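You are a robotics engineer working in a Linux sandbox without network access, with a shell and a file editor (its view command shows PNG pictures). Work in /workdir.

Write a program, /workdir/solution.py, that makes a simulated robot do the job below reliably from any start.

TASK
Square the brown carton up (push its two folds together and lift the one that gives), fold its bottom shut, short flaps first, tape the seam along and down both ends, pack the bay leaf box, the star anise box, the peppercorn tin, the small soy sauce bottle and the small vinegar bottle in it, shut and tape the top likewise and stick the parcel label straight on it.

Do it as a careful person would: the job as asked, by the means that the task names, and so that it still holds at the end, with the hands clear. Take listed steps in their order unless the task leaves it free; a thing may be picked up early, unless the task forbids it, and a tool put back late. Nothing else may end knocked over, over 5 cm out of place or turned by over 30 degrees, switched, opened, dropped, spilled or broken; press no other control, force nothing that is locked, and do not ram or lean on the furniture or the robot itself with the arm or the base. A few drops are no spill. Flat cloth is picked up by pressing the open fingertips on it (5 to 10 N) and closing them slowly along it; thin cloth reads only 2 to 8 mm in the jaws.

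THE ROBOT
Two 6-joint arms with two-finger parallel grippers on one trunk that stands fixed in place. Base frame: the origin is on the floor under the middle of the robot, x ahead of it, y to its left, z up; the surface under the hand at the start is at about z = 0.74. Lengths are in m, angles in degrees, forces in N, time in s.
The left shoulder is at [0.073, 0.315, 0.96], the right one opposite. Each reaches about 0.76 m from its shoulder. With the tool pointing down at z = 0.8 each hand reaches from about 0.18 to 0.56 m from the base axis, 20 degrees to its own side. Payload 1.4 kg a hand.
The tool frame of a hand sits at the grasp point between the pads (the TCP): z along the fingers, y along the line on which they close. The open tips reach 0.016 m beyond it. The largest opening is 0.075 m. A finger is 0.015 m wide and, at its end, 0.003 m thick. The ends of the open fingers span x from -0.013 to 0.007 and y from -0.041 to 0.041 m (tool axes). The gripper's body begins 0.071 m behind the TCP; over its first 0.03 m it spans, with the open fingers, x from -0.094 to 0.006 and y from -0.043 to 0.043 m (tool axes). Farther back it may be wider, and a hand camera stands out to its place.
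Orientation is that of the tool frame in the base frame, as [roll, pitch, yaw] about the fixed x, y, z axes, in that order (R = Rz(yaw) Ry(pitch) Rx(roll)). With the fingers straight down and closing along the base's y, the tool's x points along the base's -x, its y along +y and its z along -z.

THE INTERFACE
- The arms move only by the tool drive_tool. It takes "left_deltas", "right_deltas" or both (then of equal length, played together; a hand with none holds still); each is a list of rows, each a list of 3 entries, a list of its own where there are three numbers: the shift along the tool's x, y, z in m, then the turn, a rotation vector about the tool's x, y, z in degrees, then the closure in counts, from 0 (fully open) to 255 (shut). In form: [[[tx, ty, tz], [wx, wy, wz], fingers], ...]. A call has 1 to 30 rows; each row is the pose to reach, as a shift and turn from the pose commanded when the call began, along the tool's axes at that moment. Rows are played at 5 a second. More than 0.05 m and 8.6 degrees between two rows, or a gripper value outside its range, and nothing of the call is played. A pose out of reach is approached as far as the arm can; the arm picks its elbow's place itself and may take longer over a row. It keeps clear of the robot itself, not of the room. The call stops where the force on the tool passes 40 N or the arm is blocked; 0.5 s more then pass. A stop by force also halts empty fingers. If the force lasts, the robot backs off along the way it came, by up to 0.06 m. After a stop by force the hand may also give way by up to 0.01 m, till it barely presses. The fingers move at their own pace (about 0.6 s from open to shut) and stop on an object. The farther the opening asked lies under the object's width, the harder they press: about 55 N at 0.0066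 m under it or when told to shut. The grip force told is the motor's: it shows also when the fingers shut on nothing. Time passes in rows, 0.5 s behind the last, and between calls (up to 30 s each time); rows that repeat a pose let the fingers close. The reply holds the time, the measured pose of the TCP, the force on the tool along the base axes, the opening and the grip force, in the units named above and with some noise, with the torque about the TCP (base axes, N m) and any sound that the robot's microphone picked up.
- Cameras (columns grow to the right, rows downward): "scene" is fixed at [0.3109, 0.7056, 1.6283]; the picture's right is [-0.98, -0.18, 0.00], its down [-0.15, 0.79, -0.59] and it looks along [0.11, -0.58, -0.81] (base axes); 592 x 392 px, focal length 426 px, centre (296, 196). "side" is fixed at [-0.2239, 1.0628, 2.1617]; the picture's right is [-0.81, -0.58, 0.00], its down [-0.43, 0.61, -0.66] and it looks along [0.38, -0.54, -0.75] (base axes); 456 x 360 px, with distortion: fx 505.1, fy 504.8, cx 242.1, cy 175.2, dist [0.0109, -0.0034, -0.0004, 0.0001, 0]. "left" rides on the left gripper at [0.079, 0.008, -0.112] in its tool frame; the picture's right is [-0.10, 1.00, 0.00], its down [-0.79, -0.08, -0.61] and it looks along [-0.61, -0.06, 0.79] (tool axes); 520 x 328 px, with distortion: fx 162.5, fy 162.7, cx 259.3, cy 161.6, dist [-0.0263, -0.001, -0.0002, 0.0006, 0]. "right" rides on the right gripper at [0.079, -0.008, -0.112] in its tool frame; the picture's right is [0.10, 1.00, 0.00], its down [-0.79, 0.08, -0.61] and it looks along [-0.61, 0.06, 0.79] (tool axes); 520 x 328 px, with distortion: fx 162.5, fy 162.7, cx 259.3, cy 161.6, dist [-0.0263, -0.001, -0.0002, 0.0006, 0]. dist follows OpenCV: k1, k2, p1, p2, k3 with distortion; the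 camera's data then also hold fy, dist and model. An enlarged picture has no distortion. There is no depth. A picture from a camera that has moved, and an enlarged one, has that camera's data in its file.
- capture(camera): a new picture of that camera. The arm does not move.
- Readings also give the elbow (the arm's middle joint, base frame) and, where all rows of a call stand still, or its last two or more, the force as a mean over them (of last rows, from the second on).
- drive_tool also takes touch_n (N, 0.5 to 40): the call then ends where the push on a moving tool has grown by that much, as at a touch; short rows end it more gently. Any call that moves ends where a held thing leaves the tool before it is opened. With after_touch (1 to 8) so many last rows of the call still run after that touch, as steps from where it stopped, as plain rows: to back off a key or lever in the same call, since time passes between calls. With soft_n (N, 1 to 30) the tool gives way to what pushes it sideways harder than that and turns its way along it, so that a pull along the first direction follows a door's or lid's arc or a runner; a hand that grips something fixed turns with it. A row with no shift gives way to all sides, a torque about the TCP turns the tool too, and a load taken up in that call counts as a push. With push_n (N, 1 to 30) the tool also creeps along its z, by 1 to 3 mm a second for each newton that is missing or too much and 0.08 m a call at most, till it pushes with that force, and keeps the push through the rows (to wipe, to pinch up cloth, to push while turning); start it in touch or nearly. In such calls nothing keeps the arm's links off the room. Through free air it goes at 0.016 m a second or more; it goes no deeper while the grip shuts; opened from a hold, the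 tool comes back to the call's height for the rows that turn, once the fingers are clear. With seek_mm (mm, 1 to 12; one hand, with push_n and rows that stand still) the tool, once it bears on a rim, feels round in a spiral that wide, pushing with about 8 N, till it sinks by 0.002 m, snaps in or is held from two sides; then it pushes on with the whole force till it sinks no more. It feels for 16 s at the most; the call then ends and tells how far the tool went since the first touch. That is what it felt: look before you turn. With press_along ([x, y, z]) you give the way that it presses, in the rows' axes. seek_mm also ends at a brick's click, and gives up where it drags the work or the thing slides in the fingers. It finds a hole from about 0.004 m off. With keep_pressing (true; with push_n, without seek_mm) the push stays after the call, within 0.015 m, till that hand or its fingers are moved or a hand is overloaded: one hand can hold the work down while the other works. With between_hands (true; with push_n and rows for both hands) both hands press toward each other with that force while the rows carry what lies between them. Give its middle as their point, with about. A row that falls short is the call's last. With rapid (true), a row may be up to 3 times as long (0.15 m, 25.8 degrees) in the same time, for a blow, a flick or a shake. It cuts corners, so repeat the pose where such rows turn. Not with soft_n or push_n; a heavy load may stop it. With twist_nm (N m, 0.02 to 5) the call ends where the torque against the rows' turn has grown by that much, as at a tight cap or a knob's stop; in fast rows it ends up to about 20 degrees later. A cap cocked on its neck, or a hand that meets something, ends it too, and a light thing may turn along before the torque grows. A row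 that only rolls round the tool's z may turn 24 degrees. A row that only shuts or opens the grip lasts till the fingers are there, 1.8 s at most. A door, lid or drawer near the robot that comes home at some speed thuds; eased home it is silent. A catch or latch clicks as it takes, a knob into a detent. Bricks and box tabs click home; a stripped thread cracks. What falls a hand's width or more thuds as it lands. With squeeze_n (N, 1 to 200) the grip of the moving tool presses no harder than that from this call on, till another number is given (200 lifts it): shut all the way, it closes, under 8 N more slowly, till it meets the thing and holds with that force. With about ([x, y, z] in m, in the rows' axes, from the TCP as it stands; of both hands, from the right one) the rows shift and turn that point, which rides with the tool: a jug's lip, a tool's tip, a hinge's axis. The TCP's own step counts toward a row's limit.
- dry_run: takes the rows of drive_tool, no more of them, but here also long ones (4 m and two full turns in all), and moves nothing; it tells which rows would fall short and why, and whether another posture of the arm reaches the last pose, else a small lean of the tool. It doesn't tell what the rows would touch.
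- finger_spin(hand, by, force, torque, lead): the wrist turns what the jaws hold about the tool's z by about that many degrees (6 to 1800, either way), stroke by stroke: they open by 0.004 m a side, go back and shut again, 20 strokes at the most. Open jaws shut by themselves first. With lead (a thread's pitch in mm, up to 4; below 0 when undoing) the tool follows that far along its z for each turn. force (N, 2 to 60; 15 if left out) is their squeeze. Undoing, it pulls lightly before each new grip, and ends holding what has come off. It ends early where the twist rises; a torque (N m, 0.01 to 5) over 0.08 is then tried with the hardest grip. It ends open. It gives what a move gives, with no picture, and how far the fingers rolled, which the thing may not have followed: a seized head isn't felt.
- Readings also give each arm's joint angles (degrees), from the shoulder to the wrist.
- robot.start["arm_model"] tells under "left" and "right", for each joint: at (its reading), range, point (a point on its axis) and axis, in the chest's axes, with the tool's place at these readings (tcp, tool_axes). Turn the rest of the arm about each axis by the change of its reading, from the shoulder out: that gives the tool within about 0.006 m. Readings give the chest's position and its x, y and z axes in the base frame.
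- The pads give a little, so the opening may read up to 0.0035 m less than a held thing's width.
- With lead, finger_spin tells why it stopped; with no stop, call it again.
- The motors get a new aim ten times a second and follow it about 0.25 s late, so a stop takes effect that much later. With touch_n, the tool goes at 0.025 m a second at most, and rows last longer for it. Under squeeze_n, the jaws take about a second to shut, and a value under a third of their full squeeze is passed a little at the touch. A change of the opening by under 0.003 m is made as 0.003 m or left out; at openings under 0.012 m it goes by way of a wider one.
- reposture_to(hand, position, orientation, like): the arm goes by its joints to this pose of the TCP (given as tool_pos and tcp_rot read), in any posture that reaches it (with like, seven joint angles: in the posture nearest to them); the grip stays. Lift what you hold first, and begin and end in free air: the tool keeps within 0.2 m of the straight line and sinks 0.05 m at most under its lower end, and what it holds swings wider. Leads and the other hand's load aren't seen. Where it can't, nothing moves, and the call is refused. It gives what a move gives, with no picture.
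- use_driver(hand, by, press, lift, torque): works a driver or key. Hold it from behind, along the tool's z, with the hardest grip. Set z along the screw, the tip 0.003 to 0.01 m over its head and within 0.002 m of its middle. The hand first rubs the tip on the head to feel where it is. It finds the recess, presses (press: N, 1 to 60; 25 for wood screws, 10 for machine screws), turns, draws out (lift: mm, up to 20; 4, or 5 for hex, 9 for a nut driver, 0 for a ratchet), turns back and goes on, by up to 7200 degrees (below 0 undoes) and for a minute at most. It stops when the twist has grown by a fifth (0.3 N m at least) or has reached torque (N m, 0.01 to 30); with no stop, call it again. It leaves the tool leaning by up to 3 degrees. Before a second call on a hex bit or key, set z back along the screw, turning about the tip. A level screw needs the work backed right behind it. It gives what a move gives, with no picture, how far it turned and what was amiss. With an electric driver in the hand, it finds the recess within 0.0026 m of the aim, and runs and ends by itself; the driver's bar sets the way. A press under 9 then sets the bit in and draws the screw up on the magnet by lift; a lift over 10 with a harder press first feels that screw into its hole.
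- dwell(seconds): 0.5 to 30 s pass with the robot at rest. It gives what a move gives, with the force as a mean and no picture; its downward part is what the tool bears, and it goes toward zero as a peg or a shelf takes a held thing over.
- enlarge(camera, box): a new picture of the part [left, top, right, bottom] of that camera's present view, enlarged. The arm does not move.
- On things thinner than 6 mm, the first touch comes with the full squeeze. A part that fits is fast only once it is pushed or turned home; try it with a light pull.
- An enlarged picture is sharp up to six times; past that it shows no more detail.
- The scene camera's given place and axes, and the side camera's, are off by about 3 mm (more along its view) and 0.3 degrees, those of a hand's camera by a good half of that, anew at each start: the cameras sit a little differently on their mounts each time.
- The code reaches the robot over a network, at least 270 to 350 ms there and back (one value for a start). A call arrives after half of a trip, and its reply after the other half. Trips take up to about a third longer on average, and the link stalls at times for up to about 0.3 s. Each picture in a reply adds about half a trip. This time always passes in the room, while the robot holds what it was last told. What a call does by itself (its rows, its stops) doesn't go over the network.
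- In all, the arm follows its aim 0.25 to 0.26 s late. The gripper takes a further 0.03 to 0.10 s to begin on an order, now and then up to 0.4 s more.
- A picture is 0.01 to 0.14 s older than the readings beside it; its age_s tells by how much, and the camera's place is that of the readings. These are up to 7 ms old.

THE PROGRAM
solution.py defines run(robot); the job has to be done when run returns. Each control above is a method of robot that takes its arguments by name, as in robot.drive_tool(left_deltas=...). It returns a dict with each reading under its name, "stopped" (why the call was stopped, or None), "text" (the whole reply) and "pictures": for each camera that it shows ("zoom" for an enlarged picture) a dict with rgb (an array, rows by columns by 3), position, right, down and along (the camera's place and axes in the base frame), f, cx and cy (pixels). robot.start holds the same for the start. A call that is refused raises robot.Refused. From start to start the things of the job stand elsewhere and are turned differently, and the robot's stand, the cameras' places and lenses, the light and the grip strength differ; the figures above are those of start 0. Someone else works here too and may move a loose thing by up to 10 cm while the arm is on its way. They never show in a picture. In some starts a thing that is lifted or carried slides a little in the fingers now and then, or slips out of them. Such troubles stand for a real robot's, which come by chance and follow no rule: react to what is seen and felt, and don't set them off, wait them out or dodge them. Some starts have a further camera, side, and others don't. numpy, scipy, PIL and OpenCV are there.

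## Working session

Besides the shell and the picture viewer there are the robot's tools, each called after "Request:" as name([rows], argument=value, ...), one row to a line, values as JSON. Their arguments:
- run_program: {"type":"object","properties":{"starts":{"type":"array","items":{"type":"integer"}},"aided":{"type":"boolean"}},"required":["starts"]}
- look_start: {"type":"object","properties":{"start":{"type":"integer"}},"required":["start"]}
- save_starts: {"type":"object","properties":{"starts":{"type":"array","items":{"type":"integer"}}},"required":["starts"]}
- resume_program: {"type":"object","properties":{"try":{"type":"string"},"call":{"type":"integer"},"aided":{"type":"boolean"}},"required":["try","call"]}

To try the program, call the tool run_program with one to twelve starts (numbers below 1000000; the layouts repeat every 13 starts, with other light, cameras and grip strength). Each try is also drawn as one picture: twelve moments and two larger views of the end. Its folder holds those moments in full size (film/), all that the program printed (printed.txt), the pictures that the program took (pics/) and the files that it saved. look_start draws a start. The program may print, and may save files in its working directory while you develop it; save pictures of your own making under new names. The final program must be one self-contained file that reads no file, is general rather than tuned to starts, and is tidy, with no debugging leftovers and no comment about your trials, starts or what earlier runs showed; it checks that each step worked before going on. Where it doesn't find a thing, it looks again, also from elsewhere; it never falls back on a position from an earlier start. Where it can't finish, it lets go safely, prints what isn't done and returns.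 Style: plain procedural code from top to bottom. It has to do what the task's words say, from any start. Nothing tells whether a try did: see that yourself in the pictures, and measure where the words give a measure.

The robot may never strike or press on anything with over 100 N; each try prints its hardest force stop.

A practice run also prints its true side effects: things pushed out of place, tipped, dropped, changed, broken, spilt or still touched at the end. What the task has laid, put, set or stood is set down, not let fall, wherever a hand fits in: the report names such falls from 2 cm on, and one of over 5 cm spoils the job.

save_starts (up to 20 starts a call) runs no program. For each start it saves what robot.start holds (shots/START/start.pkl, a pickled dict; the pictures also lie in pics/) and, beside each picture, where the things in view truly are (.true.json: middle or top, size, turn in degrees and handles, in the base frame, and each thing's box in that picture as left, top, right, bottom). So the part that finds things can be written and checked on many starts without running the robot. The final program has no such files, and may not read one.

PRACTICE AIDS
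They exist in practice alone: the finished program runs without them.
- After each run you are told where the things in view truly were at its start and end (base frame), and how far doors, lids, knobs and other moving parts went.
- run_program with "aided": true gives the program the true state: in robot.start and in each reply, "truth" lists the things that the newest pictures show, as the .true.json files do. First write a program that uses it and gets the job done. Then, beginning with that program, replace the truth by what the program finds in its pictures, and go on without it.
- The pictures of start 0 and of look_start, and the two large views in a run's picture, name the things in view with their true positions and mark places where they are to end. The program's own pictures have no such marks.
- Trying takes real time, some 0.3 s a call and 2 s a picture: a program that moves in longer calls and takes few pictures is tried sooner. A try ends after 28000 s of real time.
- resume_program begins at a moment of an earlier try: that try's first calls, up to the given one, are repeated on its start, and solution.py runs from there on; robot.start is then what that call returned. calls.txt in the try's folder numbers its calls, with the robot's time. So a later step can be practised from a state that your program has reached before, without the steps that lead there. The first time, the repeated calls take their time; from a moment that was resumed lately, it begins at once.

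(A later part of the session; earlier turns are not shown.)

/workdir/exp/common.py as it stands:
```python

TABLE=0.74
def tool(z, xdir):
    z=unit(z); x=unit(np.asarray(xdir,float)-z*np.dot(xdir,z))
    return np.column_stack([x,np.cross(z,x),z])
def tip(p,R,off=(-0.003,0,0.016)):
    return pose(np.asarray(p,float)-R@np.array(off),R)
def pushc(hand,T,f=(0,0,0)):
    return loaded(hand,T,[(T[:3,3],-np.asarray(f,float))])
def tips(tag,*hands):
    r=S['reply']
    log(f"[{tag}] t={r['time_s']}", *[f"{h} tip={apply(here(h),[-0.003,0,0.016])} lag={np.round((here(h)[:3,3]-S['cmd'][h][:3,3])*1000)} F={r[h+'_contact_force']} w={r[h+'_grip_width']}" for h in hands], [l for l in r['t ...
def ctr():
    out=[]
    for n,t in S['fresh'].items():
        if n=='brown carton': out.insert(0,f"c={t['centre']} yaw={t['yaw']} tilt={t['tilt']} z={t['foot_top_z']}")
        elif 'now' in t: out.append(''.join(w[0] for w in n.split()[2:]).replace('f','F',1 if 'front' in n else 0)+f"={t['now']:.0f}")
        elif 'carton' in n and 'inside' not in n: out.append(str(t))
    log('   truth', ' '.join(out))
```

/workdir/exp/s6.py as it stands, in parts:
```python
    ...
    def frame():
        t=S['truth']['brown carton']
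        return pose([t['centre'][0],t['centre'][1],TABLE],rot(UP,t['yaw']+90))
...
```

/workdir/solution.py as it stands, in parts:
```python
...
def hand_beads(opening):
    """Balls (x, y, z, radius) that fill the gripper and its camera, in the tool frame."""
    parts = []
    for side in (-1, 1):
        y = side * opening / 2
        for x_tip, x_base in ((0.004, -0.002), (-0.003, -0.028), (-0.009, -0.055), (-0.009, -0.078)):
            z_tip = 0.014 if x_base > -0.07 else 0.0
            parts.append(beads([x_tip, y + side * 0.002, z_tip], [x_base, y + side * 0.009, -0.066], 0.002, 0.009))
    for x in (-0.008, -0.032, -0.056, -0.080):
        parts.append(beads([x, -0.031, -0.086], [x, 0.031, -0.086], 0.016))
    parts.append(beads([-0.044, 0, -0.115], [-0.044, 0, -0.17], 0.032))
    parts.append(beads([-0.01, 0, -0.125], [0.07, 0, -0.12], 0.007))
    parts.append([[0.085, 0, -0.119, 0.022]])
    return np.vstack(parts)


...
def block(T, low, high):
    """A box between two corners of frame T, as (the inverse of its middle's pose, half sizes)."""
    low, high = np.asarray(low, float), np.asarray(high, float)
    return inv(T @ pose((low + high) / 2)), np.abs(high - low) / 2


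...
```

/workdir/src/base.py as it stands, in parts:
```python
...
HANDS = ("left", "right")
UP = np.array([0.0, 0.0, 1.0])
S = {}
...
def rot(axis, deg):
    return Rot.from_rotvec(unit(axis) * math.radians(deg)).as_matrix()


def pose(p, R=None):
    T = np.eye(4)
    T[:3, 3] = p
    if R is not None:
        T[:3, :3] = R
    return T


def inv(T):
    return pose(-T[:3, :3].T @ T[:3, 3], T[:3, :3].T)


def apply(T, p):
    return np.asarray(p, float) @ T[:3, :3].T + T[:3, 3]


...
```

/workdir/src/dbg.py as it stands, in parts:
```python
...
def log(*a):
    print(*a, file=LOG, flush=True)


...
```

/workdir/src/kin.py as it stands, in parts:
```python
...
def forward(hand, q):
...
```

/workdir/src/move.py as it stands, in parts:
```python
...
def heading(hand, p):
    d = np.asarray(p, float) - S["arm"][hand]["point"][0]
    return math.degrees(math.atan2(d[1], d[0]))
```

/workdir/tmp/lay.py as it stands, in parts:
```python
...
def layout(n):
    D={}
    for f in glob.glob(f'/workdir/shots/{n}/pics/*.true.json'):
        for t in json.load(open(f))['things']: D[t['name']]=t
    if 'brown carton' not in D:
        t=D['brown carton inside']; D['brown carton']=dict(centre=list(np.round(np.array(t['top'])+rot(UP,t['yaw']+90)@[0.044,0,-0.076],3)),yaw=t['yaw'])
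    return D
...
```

```bash
cd /workdir && cat > src/body.py <<'EOF'


TIP = np.array([-0.003, 0.0, 0.016])
WRIST = np.array([-0.044, 0.0, -0.1663])
UPPER, FORE, KNEE, NECK = 0.264, 0.245, 0.06, 0.0741


def postures(hand, P, R):
    """Joint angles, distances from the joints' ends and the places of the joints, for many tool poses at once."""
    arm = S["arm"][hand]
    side = 1 if hand == "left" else -1
    foot, level = arm["point"][0], arm["point"][1][2]
    W = P + R @ WRIST
    h = np.arctan2(W[:, 1] - foot[1], W[:, 0] - foot[0])
    out = np.column_stack([np.cos(h), np.sin(h), 0 * h])
    across = np.column_stack([-np.sin(h), np.cos(h), 0 * h])
    along = R[:, :, 2]
    yaw = np.arcsin(np.clip((along * across).sum(1), -1, 1))
    pitch = np.arctan2(-along[:, 2], (along * out).sum(1))
    neck = out * np.cos(pitch)[:, None] - UP * np.sin(pitch)[:, None]
    top = np.cross(neck, across)
    roll = np.arctan2((R[:, :, 1] * top).sum(1), -(R[:, :, 0] * top).sum(1))
    shoulder = np.array([foot[0], foot[1], level]) + 0.02 * out
    joint4 = W - NECK * neck
    r, z = ((joint4 - shoulder) * out).sum(1), joint4[:, 2] - level
    span, fore = np.hypot(r, z), math.hypot(FORE, KNEE)
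    bend = np.arccos(np.clip((span ** 2 - UPPER ** 2 - fore ** 2) / (2 * UPPER * fore), -1, 1))
    lean = np.arctan2(r, z) - np.arctan2(fore * np.sin(bend), UPPER + fore * np.cos(bend))
    third = bend + math.atan2(KNEE, FORE)
    q = np.degrees(np.column_stack([-side * h, lean, third, pitch - lean - third + math.pi / 2, math.pi / 2 + side * yaw, -side * roll]))
    room = np.minimum(np.minimum(q - arm["low"], arm["high"] - q).min(1), q[:, 2] - 30)
    elbow = shoulder + UPPER * (out * np.sin(lean)[:, None] + UP * np.cos(lean)[:, None])
    knee = elbow + KNEE * (out * np.sin(lean + third - math.pi / 2)[:, None] + UP * np.cos(lean + third - math.pi / 2)[:, None])
    return q, room, dict(shoulder=shoulder, elbow=elbow, knee=knee, joint4=joint4, wrist=W, top=top, across=across)


def inverse(hand, T, q=None):
    q, room, _ = postures(hand, T[None, :3, 3], T[None, :3, :3])
    return q[0], float(room[0])


def beads(a, b, radius, radius_b=None, n=None):
    n = n or max(2, math.ceil(np.linalg.norm(np.subtract(b, a)) / max(radius, 0.012)) + 1)
    return np.column_stack([np.linspace(a, b, n), np.linspace(radius, radius_b or radius, n)])


def hand_balls(opening):
    """Balls (x, y, z, radius) that fill the gripper and its camera, in the tool frame."""
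    parts = []
    for side in (-1, 1):
        y = side * opening / 2
        parts.append(beads([0.003, y + side * 0.002, 0.014], [-0.005, y + side * 0.013, -0.062], 0.002, 0.012, 7))
        parts.append(beads([-0.009, y + side * 0.002, 0.014], [-0.076, y + side * 0.013, -0.062], 0.002, 0.012, 8))
        parts.append(beads([-0.016, y + side * 0.007, -0.02], [-0.04, y + side * 0.013, -0.062], 0.007, 0.012, 3))
    for x in (-0.008, -0.044, -0.080):
        parts.append(beads([x, -0.031, -0.086], [x, 0.031, -0.086], 0.016, n=4))
    parts.append(beads([-0.044, 0, -0.115], [-0.044, 0, -0.17], 0.033))
    parts.append(beads([0.0, 0, -0.125], [0.06, 0, -0.12], 0.008, n=5))
    parts.append([[0.085, 0, -0.119, 0.021]])
    return np.vstack(parts)


def arm_balls(at):
    """Balls that fill the arm's links, for the joint places of many postures."""
    middles = [at["wrist"] + 0.045 * at["top"], at["wrist"] + 0.065 * at["top"], at["joint4"] + 0.012 * at["across"], at["joint4"] - 0.012 * at["across"],
               (at["joint4"] + at["wrist"]) / 2 + 0.02 * at["top"], at["elbow"]]
    radii = [0.036, 0.036, 0.04, 0.04, 0.033, 0.055]
    for s in np.linspace(0.15, 1, 6):
        middles.append(at["joint4"] + s * (at["knee"] - at["joint4"]))
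        radii.append(0.037)
    return np.stack(middles, 1), np.array(radii)


def block(T, low, high):
    """A box between two corners of frame T, as (the inverse of its middle's pose, half sizes)."""
    low, high = np.asarray(low, float), np.asarray(high, float)
    return inv(T @ pose((low + high) / 2)), np.abs(high - low) / 2


def gaps(middles, blocks):
    """Distances from points to the nearest block."""
    flat = middles.reshape(-1, 3).astype(np.float32)
    least = np.full(len(flat), 1.0, np.float32)
    for back, half in blocks:
        d = np.abs(flat @ back[:3, :3].T.astype(np.float32) + back[:3, 3].astype(np.float32)) - half.astype(np.float32)
        inside = np.minimum(np.maximum(np.maximum(d[:, 0], d[:, 1]), d[:, 2]), 0)
        d = np.maximum(d, 0)
        least = np.minimum(least, np.sqrt(np.einsum("ij,ij->i", d, d)) + inside)
    return least.reshape(middles.shape[:-1])


def outline(hand, T):
    """A few big balls round a hand and its forearm, for the other hand to keep off."""
    own = np.array([[-0.006, 0, -0.002, 0.018], [-0.02, 0, -0.035, 0.032], [-0.044, 0, -0.08, 0.06], [-0.044, 0, -0.14, 0.038], [0.03, 0, -0.122, 0.02], [0.085, 0, -0.119, 0.022]])
    middles, radii = arm_balls(postures(hand, T[None, :3, 3], T[None, :3, :3])[2])
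    return np.vstack([np.column_stack([apply(T, own[:, :3]), own[:, 3]]), np.column_stack([middles[0], radii])])


SHELF = block(np.eye(4), [-0.15, -0.45, 0.86], [0.15, 0.45, 0.9])
POLE = block(np.eye(4), [-0.06, -0.05, 0.9], [0.06, 0.05, 1.8])


def ease(hand, P, R, blocks, balls=None, opening=0.0, load=None):
    """For many tool poses, how freely the arm takes them: 1 with room to spare, 0 at a joint's end or a touch."""
    q, room, at = postures(hand, P, R)
    score = np.minimum(room / 14, 1)
    fit = np.flatnonzero(score > -0.5)
    if len(fit):
        own = hand_balls(opening)
        reach = np.linalg.norm(np.abs(own[:, :3]) - [0, opening / 2, 0], axis=1) * 0 + np.hypot(own[:, 0] - TIP[0], own[:, 2] - TIP[2])
        slack = np.clip(0.022 - 0.25 * reach, 0, 1)
        if load is not None:
            own, slack = np.vstack([own, load[:, :4]]), np.r_[slack, load[:, 4]]
        links, radii = arm_balls({k: v[fit] for k, v in at.items()})
        middles = np.concatenate([P[fit, None] + own[:, :3] @ R[fit].transpose(0, 2, 1), links], 1)
        radii, slack = np.r_[own[:, 3], radii], np.r_[slack, 0 * radii]
        clear = (gaps(middles, list(blocks) + [SHELF, POLE]) - radii + slack).min(1)
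        for ball in balls if balls is not None else []:
            clear = np.minimum(clear, (np.linalg.norm(middles - ball[:3], axis=2) - radii).min(1) - ball[3] - 0.005)
        score[fit] = np.minimum(score[fit], clear / 0.02)
    return score


def attitudes(ahead):
    """Tool axes spread evenly over what a wrist can do when its arm points along a heading."""
    ways = [(0, 0)] + [(h, tilt) for tilt in range(12, 97, 12) for h in np.linspace(-180, 180, round(30 * math.sin(math.radians(tilt))), endpoint=False)
                       if tilt * -math.cos(math.radians(h)) < 25]
    return np.array([rot(UP, ahead + h) @ rot([0, 1, 0], -tilt) @ rot(UP, -h) @ np.diag([-1.0, 1, -1]) @ rot(UP, roll) for h, tilt in ways for roll in range(-120, 121, 15)])


def plan(hand, stops, wish=None, stiff=1.0, opening=0.0, point=TIP):
    """Tool poses that take the fingertips through stops (place, blocks, balls) with the most room and little turning."""
    R = attitudes(heading(hand, np.mean([stop[0] for stop in stops], 0)))
    flat = R.reshape(len(R), 9).astype(np.float32)
    turn = np.degrees(np.arccos(np.clip((flat @ flat.T - 1) / 2, -1, 1)))
    step = stiff * ((turn / 60) ** 2 + turn / 150) + 50 * (turn > 32)
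    total, came, scores = None, [], []
    for i, (place, blocks, balls) in enumerate(stops):
        score = ease(hand, place - R @ point, R, blocks, balls, opening)
        cost = 4 * (1 - score) ** 2 + 20 * (score < 0) + (wish(i, R) if wish else 0)
        if total is not None:
            through = total[:, None] + step
            came.append(through.argmin(0))
            cost = cost + through.min(0)
        total = cost
        scores.append(score)
    picks = [int(total.argmin())]
    for back in came[::-1]:
        picks.insert(0, int(back[picks[0]]))
    return [pose(stop[0] - R[k] @ point, R[k]) for stop, k in zip(stops, picks)], min(score[k] for score, k in zip(scores, picks))
EOF
cat > src/box.py <<'EOF'


TABLE = 0.74
HALF = np.array([0.11, 0.075, 0.0505])
CARD, FLAP, SHORT_FLAP = 0.0035, 0.076, 0.0735
FLAPS = {"left": (1, 0), "right": (-1, 0), "back": (0, 1), "front": (0, -1)}


def flap_frame(B, name, end, angle):
    """Frame on a flap's hinge: x along it, y outward from the flap's face, z toward its free edge."""
    a, b = FLAPS[name]
    out = np.array([a, b, 0.0])
    up = np.array([0, 0, float(end)])
    c, s = math.cos(math.radians(angle)), math.sin(math.radians(angle))
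    z, y = c * up - s * out, c * out + s * up
    return B @ pose(out * HALF + up * (HALF[2] - (CARD if a else 0)), np.column_stack([np.cross(y, z), y, z]))


def carton_blocks(B, top, bottom):
    """The walls and flaps of the squared carton, the flaps at angles (short, long) or one angle each."""
    blocks = []
    for name, (a, b) in FLAPS.items():
        wide = HALF[1] if a else HALF[0]
        blocks.append(block(flap_frame(B, name, 1, 0), [-wide, 0, -2 * HALF[2] + (2 * CARD if a else 0)], [wide, CARD, 0]))
        for end, angles in ((1, top), (-1, bottom)):
            angle = angles[name] if isinstance(angles, dict) else angles[0 if a else 1]
            blocks.append(block(flap_frame(B, name, end, angle), [-wide + 0.003, 0, 0], [wide - 0.003, CARD, SHORT_FLAP if a else FLAP]))
    return blocks


def on_flap(B, name, end, angle, along=0.0, radius=0.055, off=0.003):
    return apply(flap_frame(B, name, end, angle), [along, CARD + off, radius])
EOF
cat >> exp/common.py <<'EOF'
def true_box():
    t=S['truth']['brown carton']; i=S['truth'].get('brown carton inside'); log('   T',t,i)
def flat_frame():
    t=S['truth']['brown carton']
    return pose([t['centre'][0],t['centre'][1],TABLE],rot(UP,t['yaw']+90))
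def lying(C):
    return C@pose([0,0,0.0785],np.array([[0,0,1.],[1,0,0],[0,1,0]]))
def true_blocks():
    out=[block(np.eye(4),[0.22,-1,0.6],[1.2,1,TABLE])]
    for k,t in S['truth'].items():
        if 'size' in t and 'centre' in t and 'carton' not in k:
            h=np.array(t['size'])/2; out.append(block(pose(t['centre'],rot(UP,t['yaw'])),-h,h))
    out.append(block(pose([0.64,0.03,TABLE],rot([0,1,0],25)),[0,-0.2,0],[0.02,0.2,0.28]))
    return out
EOF
sed -i '/^SHELF/d; s#exec(open(./workdir/src/body.py.).read());#exec(open("/workdir/src/body.py").read()); exec(open("/workdir/src/box.py").read());#' tmp/lib.py
cat > tmp/t6.py <<'EOF'
exec(open('/workdir/tmp/lib.py').read())
rng=np.random.default_rng(0)
for hand in HANDS:
    for k in range(3):
        q=rng.uniform([-50,0,50,-60,30,-100],[50,80,160,60,150,100]); T=forward(hand,q)[0]
        print(np.abs(inverse(hand,T)[0]-q).max())
__name__='x'; exec(open('/workdir/tmp/lay.py').read().split("\n",1)[1])
S['truth']=layout(0)
for x,y in ((0.42,0.0),(0.5,0.03),(0.42,0.12)):
  for yaw in (0,-45,-90):
   for z,end in ((0.8665,-1),(0.794,1)):
    B=pose([x,y,z],rot(UP,yaw)@(np.array([[0,1.,0],[1,0,0],[0,0,-1]]) if end<0 else np.array([[0,-1.,0],[1,0,0],[0,0,1]])))
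    env=true_blocks()[:1]
    out=[]
    t0=time.time()
    for name in FLAPS:
        short=FLAPS[name][0]!=0
        A=(-15,15,45,80,115) if short else (-15,15,45,75,100)
        res=[]
        for hand in HANDS:
            def st(a):
                ang={n:((0 if FLAPS[n][1] else a) if short else (a if FLAPS[n][1] else 100)) for n in FLAPS}
                ang={n:max(v,0) for n,v in ang.items()}
                return on_flap(B,name,end,a),env+carton_blocks(B,*((ang,(0,0)) if end>0 else ((0,0),ang))),None
            path,sc=plan(hand,[st(a) for a in A]); res.append(f'{sc:.2f}')
        out.append(f"{name} {'/'.join(res)}")
    print(x,y,yaw,end,' | '.join(out),round(time.time()-t0,1),len(attitudes(0)))
EOF
python3 tmp/t6.py
```

```text
0.08995679324945627
0.015766514092661055
0.04147564388882419
0.05588971975770818
0.022501796160121046
0.020416346525156115
0.42 0.0 0 -1 left 0.85/0.75 | right 0.75/0.85 | back 0.74/0.74 | front 1.00/1.00 2.5 1972
0.42 0.0 0 1 left 0.85/0.73 | right 0.73/0.85 | back 1.00/1.00 | front 0.69/0.69 2.5 1972
0.42 0.0 -45 -1 left 0.84/0.75 | right 0.85/0.85 | back 0.52/0.95 | front 1.00/0.97 2.1 1972
0.42 0.0 -45 1 left 0.86/0.67 | right 0.84/0.85 | back 1.00/1.00 | front 0.60/0.97 2.4 1972
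0.42 0.0 -90 -1 left 0.67/0.67 | right 0.85/0.85 | back 0.79/1.00 | front 1.00/0.79 2.5 1972
0.42 0.0 -90 1 left 0.67/0.67 | right 0.85/0.85 | back 1.00/0.87 | front 0.87/1.00 2.7 1972
0.5 0.03 0 -1 left 0.83/0.59 | right 0.64/0.83 | back 0.52/0.44 | front 1.00/1.00 2.8 1972
0.5 0.03 0 1 left 0.84/0.76 | right 0.72/0.85 | back 1.00/1.00 | front 0.52/0.49 2.6 1972
0.5 0.03 -45 -1 left 0.73/0.72 | right 0.80/0.85 | back 0.51/0.89 | front 1.00/0.95 2.5 1972
0.5 0.03 -45 1 left 0.85/0.72 | right 0.84/0.85 | back 1.00/0.96 | front 0.53/0.88 2.5 1972
0.5 0.03 -90 -1 left 0.68/0.72 | right 0.84/0.85 | back 0.81/1.00 | front 1.00/0.72 2.5 1972
0.5 0.03 -90 1 left 0.73/0.72 | right 0.84/0.85 | back 1.00/0.84 | front 0.85/1.00 2.6 1972
0.42 0.12 0 -1 left 0.83/0.63 | right 0.85/0.85 | back 0.70/0.53 | front 1.00/1.00 2.4 1972
0.42 0.12 0 1 left 0.83/0.65 | right 0.84/0.85 | back 1.00/1.00 | front 0.79/0.57 2.3 1972
0.42 0.12 -45 -1 left 0.85/0.73 | right 0.83/0.85 | back 0.73/0.90 | front 1.00/0.89 2.3 1972
0.42 0.12 -45 1 left 0.84/0.73 | right 0.82/0.85 | back 1.00/0.87 | front 0.79/0.95 2.5 1972
0.42 0.12 -90 -1 left 0.65/0.52 | right 0.85/0.84 | back 0.94/1.00 | front 1.00/0.52 2.7 1972
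0.42 0.12 -90 1 left 0.67/0.76 | right 0.85/0.85 | back 1.00/0.47 | front 0.96/1.00 2.4 1972
```

```bash
cd /workdir; ls; ls src exp tmp | head -100
```

```text
__pycache__
exp
last.sh
mk.sh
pics
runs
shots
solution.py
src
start0
tmp
exp:
b1.py
common.py
e1.py
e2.py
e3.py
e4.py
f1.py
f2.py
s1.py
s2.py
s3.py
s4.py
s5.py
s6.py
s7.py

src:
base.py
body.py
box.py
dbg.py
gun0.py
kin.py
move.py

tmp:
a.jpg
a.png
all.png
all.txt
b.png
lay.py
lib.py
m0.jpg
t1.py
t2.py
t3.py
t4.py
t5.py
t6.py
```

```bash
cd /workdir; for f in src/base.py src/kin.py src/move.py src/dbg.py; do echo "#### $f"; cat $f; done
```

```text
#### src/base.py
import math
import time
import numpy as np
import cv2
from scipy.spatial.transform import Rotation as Rot
from scipy.optimize import least_squares
np.set_printoptions(precision=4, suppress=True, linewidth=200)

HANDS = ("left", "right")
UP = np.array([0.0, 0.0, 1.0])
S = {}


def unit(v):
    v = np.asarray(v, float)
    return v / np.linalg.norm(v)


def rot(axis, deg):
    return Rot.from_rotvec(unit(axis) * math.radians(deg)).as_matrix()


def pose(p, R=None):
    T = np.eye(4)
    T[:3, 3] = p
    if R is not None:
        T[:3, :3] = R
    return T


def inv(T):
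    return pose(-T[:3, :3].T @ T[:3, 3], T[:3, :3].T)


def apply(T, p):
    return np.asarray(p, float) @ T[:3, :3].T + T[:3, 3]


def rotvec(R):
    return np.degrees(Rot.from_matrix(R).as_rotvec())


def aim(along, closing):
    z = unit(along)
    y = unit(np.asarray(closing, float) - z * np.dot(closing, z))
    return np.column_stack([np.cross(y, z), y, z])


def blend(A, B, s):
    w = Rot.from_matrix(A[:3, :3].T @ B[:3, :3]).as_rotvec()
    return pose(A[:3, 3] + s * (B[:3, 3] - A[:3, 3]), A[:3, :3] @ Rot.from_rotvec(w * s).as_matrix())


def read_pose(reply, hand):
    return pose(reply[hand + "_tool_pos"], Rot.from_euler("xyz", reply[hand + "_tcp_rot"], degrees=True).as_matrix())
#### src/kin.py


JOINTS = (0, 1, 3, 4, 5, 6)


def load_arms(start):
    chest = pose(start["chest position"], np.array(start["chest axes"], float).T)
    S["arm"] = {}
    for hand in HANDS:
        m = start["arm_model"][hand]
        tool = Rot.from_matrix(np.array(m["tool_axes"], float).T).as_matrix()
        S["arm"][hand] = dict(
            at=np.array([m["at"][j] for j in JOINTS], float),
            low=np.array([m["range"][j][0] for j in JOINTS], float),
            high=np.array([m["range"][j][1] for j in JOINTS], float),
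            point=[apply(chest, m["point"][j]) for j in JOINTS],
            axis=[chest[:3, :3] @ unit(m["axis"][j]) for j in JOINTS],
            tool=chest @ pose(m["tcp"], tool))


def forward(hand, q):
    arm = S["arm"][hand]
    R, t = np.eye(3), np.zeros(3)
    points, axes = [], []
    for a, p, d in zip(arm["axis"], arm["point"], np.radians(q - arm["at"])):
        points.append(R @ p + t)
        axes.append(R @ a)
        K = np.array([[0, -a[2], a[1]], [a[2], 0, -a[0]], [-a[1], a[0], 0]])
        Q = np.eye(3) + math.sin(d) * K + (1 - math.cos(d)) * K @ K
        t = t + R @ (p - Q @ p)
        R = R @ Q
    return pose(t, R) @ arm["tool"], np.array(points), np.array(axes)


def inverse(hand, T, q=None):
    """Joint angles for a tool pose, and the least distance of any joint from its ends (degrees)."""
    arm = S["arm"][hand]
    if q is None:
        side = 1 if hand == "left" else -1
        wrist = apply(T, [-0.044, 0, -0.13]) - arm["point"][0]
        q = np.array([-side * math.degrees(math.atan2(wrist[1], wrist[0])), 25, 95, 50, 90, 0], float)
    q = np.array(q, float)
    for _ in range(40):
        F, points, axes = forward(hand, q)
        e = np.r_[T[:3, 3] - F[:3, 3], 0.2 * Rot.from_matrix(T[:3, :3] @ F[:3, :3].T).as_rotvec()]
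        if e @ e < 1e-8:
            return q, float(min((q - arm["low"]).min(), (arm["high"] - q).min(), q[2] - 28))
        J = np.vstack([np.cross(axes, F[:3, 3] - points).T, 0.2 * axes.T])
        step = np.degrees(np.linalg.solve(J.T @ J + 1e-5 * np.eye(6), J.T @ e))
        q = q + step * min(1.0, 25 / np.abs(step).max())
        q[5] = (q[5] + 180) % 360 - 180
    return q, -99.0
#### src/move.py


OPEN, SHUT = 0, 255


def counts(width):
    return int(np.clip(round(255 * (1 - width / 0.075)), 0, 255))


def begin(robot):
    S["robot"] = robot
    S["reply"] = robot.start
    load_arms(robot.start)
    S["cmd"] = {h: read_pose(robot.start, h) for h in HANDS}
    S["grip"] = {h: OPEN for h in HANDS}


def here(hand):
    return read_pose(S["reply"], hand)


def joints(hand):
    return np.array(S["reply"][hand + "_joint angles"], float)[list(JOINTS)]


def width(hand):
    return S["reply"][hand + "_grip_width"]


def line(A, B, step=0.03, turn=7.0):
    n = max(1, math.ceil(np.linalg.norm(B[:3, 3] - A[:3, 3]) / step), math.ceil(np.linalg.norm(rotvec(A[:3, :3].T @ B[:3, :3])) / turn))
    return [blend(A, B, (i + 1) / n) for i in range(n)]


def play(paths, grips=None, **options):
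    """Plays lists of commanded poses, one list a hand; returns why it stopped, or None."""
    n = max(len(p) for p in paths.values())
    S["grip"].update(grips or {})
    fine = {hand: [] for hand in paths}
    for i in range(n):
        legs = {hand: ((fine[hand] or [S["cmd"][hand]])[-1], path[min(i, len(path) - 1)]) for hand, path in paths.items()}
        k = max(len(line(A, B, 0.045, 8.0)) for A, B in legs.values())
        for hand, (A, B) in legs.items():
            fine[hand] += [blend(A, B, (j + 1) / k) for j in range(k)]
    paths, n = fine, len(fine[hand])
    for first in range(0, n, 30):
        rows, ends = {}, {}
        for hand, path in paths.items():
            back = inv(S["cmd"][hand])
            part = [path[min(i, len(path) - 1)] for i in range(first, min(n, first + 30))]
            rows[hand + "_deltas"] = [[(back @ T)[:3, 3].tolist(), rotvec((back @ T)[:3, :3]).tolist(), S["grip"][hand]] for T in part]
            ends[hand] = part[-1]
        S["reply"] = S["robot"].drive_tool(**rows, **options)
        S["cmd"].update(ends)
        save_state()
        short = [l for l in S["reply"]["text"].split("\n") if "out of reach" in l]
        if S["reply"]["stopped"] or short:
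            for hand in paths:
                S["cmd"][hand] = here(hand)
            log("!! stopped", S["reply"]["stopped"], short)
            return S["reply"]["stopped"] or "out of reach"
    return None


def route(hand, goals, step=0.03, turn=7.0):
    path, last = [], S["cmd"][hand]
    for T in goals:
        path += line(last, T, step, turn)
        last = T
    return path


def go(hand, *goals, step=0.03, turn=7.0, grip=None, **options):
    return play({hand: route(hand, goals, step, turn)}, None if grip is None else {hand: grip}, **options)


def settle(hand, T, tries=2, near=0.0015):
    for _ in range(tries):
        M = here(hand)
        if np.linalg.norm(T[:3, 3] - M[:3, 3]) < near:
            break
        C = S["cmd"][hand]
        go(hand, pose(C[:3, 3] + T[:3, 3] - M[:3, 3], T[:3, :3] @ M[:3, :3].T @ C[:3, :3]))


def fingers(hand, grip, **options):
    play({hand: [S["cmd"][hand]] * 2}, {hand: grip}, **options)


def moved(T, d):
    return pose(T[:3, 3] + np.asarray(d, float), T[:3, :3])


def leaning(heading, tilt, roll=0.0):
    """Tool axes for fingers that lean from straight down toward a heading; roll 0 closes them crosswise."""
    return rot(UP, heading) @ rot([0, 1, 0], -tilt) @ np.diag([-1.0, 1, -1]) @ rot(UP, roll)


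def heading(hand, p):
    d = np.asarray(p, float) - S["arm"][hand]["point"][0]
    return math.degrees(math.atan2(d[1], d[0]))
#### src/dbg.py


LOG = open("log.txt", "w")
SHOTS = []


def log(*a):
    print(*a, file=LOG, flush=True)


def state(tag, *hands):
    r = S["reply"]
    s = f"[{tag}] t={r['time_s']} stop={r['stopped']}"
    for h in hands:
        M, C = here(h), S["cmd"][h]
        s += f"\n   {h} p={M[:3,3]} lag={(M[:3,3]-C[:3,3])*1000} rlag={np.round(rotvec(M[:3,:3]@C[:3,:3].T),1)} F={r[h+'_contact_force']} T={r[h+'_wrist_torque']} w={r[h+'_grip_width']} q={joints(h)}"
    log(s)


def cam_project(c, p):
    d = np.asarray(p, float) - c["position"]
    return np.array([c["cx"] + c["f"] * (d @ c["right"]) / (d @ c["along"]), c["cy"] + c["f"] * (d @ c["down"]) / (d @ c["along"])]), d @ c["along"]


def note_truth(r):
    for t in r.get("truth") or []:
        S.setdefault("truth", {})[t["name"]] = t
    S["fresh"] = {t["name"]: t for t in r.get("truth") or []}


def shot(tag, cam="scene", p=None, radius=0.2, box=None):
    robot = S["robot"]
    if p is not None:
        c = S["fixed"][cam]
        uv, z = cam_project(c, p)
        h, w = c["shape"]
        ry = min(c["f"] * radius / z, h / 2 - 1)
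        rx = min(ry * w / h, w / 2 - 1)
        uv = np.clip(uv, [rx, ry], [w - rx, h - ry])
        box = [uv[0] - rx, uv[1] - ry, uv[0] + rx, uv[1] + ry]
    if box is None:
        r = robot.capture(camera=cam)
        pic = r["pictures"][cam]
    else:
        r = robot.enlarge(camera=cam, box=[int(round(b)) for b in box])
        pic = r["pictures"]["zoom"]
    note_truth(r)
    im = cv2.resize(np.ascontiguousarray(pic["rgb"][..., ::-1]), (592, 392))
    cv2.putText(im, tag, (4, 16), cv2.FONT_HERSHEY_SIMPLEX, 0.55, (0, 255, 255), 2)
    SHOTS.append(im)
    for k in range(0, len(SHOTS), 9):
        ims = SHOTS[k:k + 9]
        n = 3 if len(ims) > 4 else 2
        ims = ims + [np.zeros_like(im)] * (-len(ims) % n)
        cv2.imwrite(f"m{k//9}.jpg", np.vstack([np.hstack(ims[i:i + n]) for i in range(0, len(ims), n)]), [1, 90])
    return pic


def tr(*keys):
    out = []
    for n, t in S["fresh"].items():
        if any(k in n for k in keys) and "inside" not in n:
            if "now" in t:
                out.append(f"{n.replace('brown carton ','')}={t['now']}")
            else:
                out.append(f"{n} c={t['centre']} yaw={t['yaw']} tilt={t['tilt']} z={t.get('foot_top_z')} {t.get('handles','')}")
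    log("   truth:", "; ".join(out))


def dbg_begin(robot, fixed=None):
    import pickle
    S["fixed"] = {}
    for cam in ("scene", "side"):
        pic = (robot.start.get("pictures") or {}).get(cam)
        if pic is None:
            try:
                r = robot.capture(camera=cam)
                pic = r["pictures"][cam]
                note_truth(r)
            except Exception as e:
                continue
        S["fixed"][cam] = dict(pic, shape=pic["rgb"].shape[:2])
    note_truth(robot.start)


def save_state():
    import pickle, copy
    S["history"] = S.get("history", {})
    S["history"][S["reply"]["time_s"]] = copy.deepcopy({k: v for k, v in S.items() if k not in ("robot", "reply", "history", "fixed", "fresh")})
    pickle.dump((S["history"], S.get("fixed")), open("state.pkl", "wb"))


def resume(robot, name):
    import pickle
    hist, fixed = pickle.load(open(f"/workdir/runs/{name}/state.pkl", "rb"))
    S["robot"] = robot
    S["reply"] = robot.start if "left_tool_pos" in robot.start else robot.dwell(seconds=0.5)
    t = max(k for k in hist if k <= S["reply"]["time_s"] + 0.05)
    S.update(hist[t])
    S["fixed"] = fixed
    S["fresh"] = {}
    log("resumed at", S["reply"]["time_s"], "state of", t)
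```

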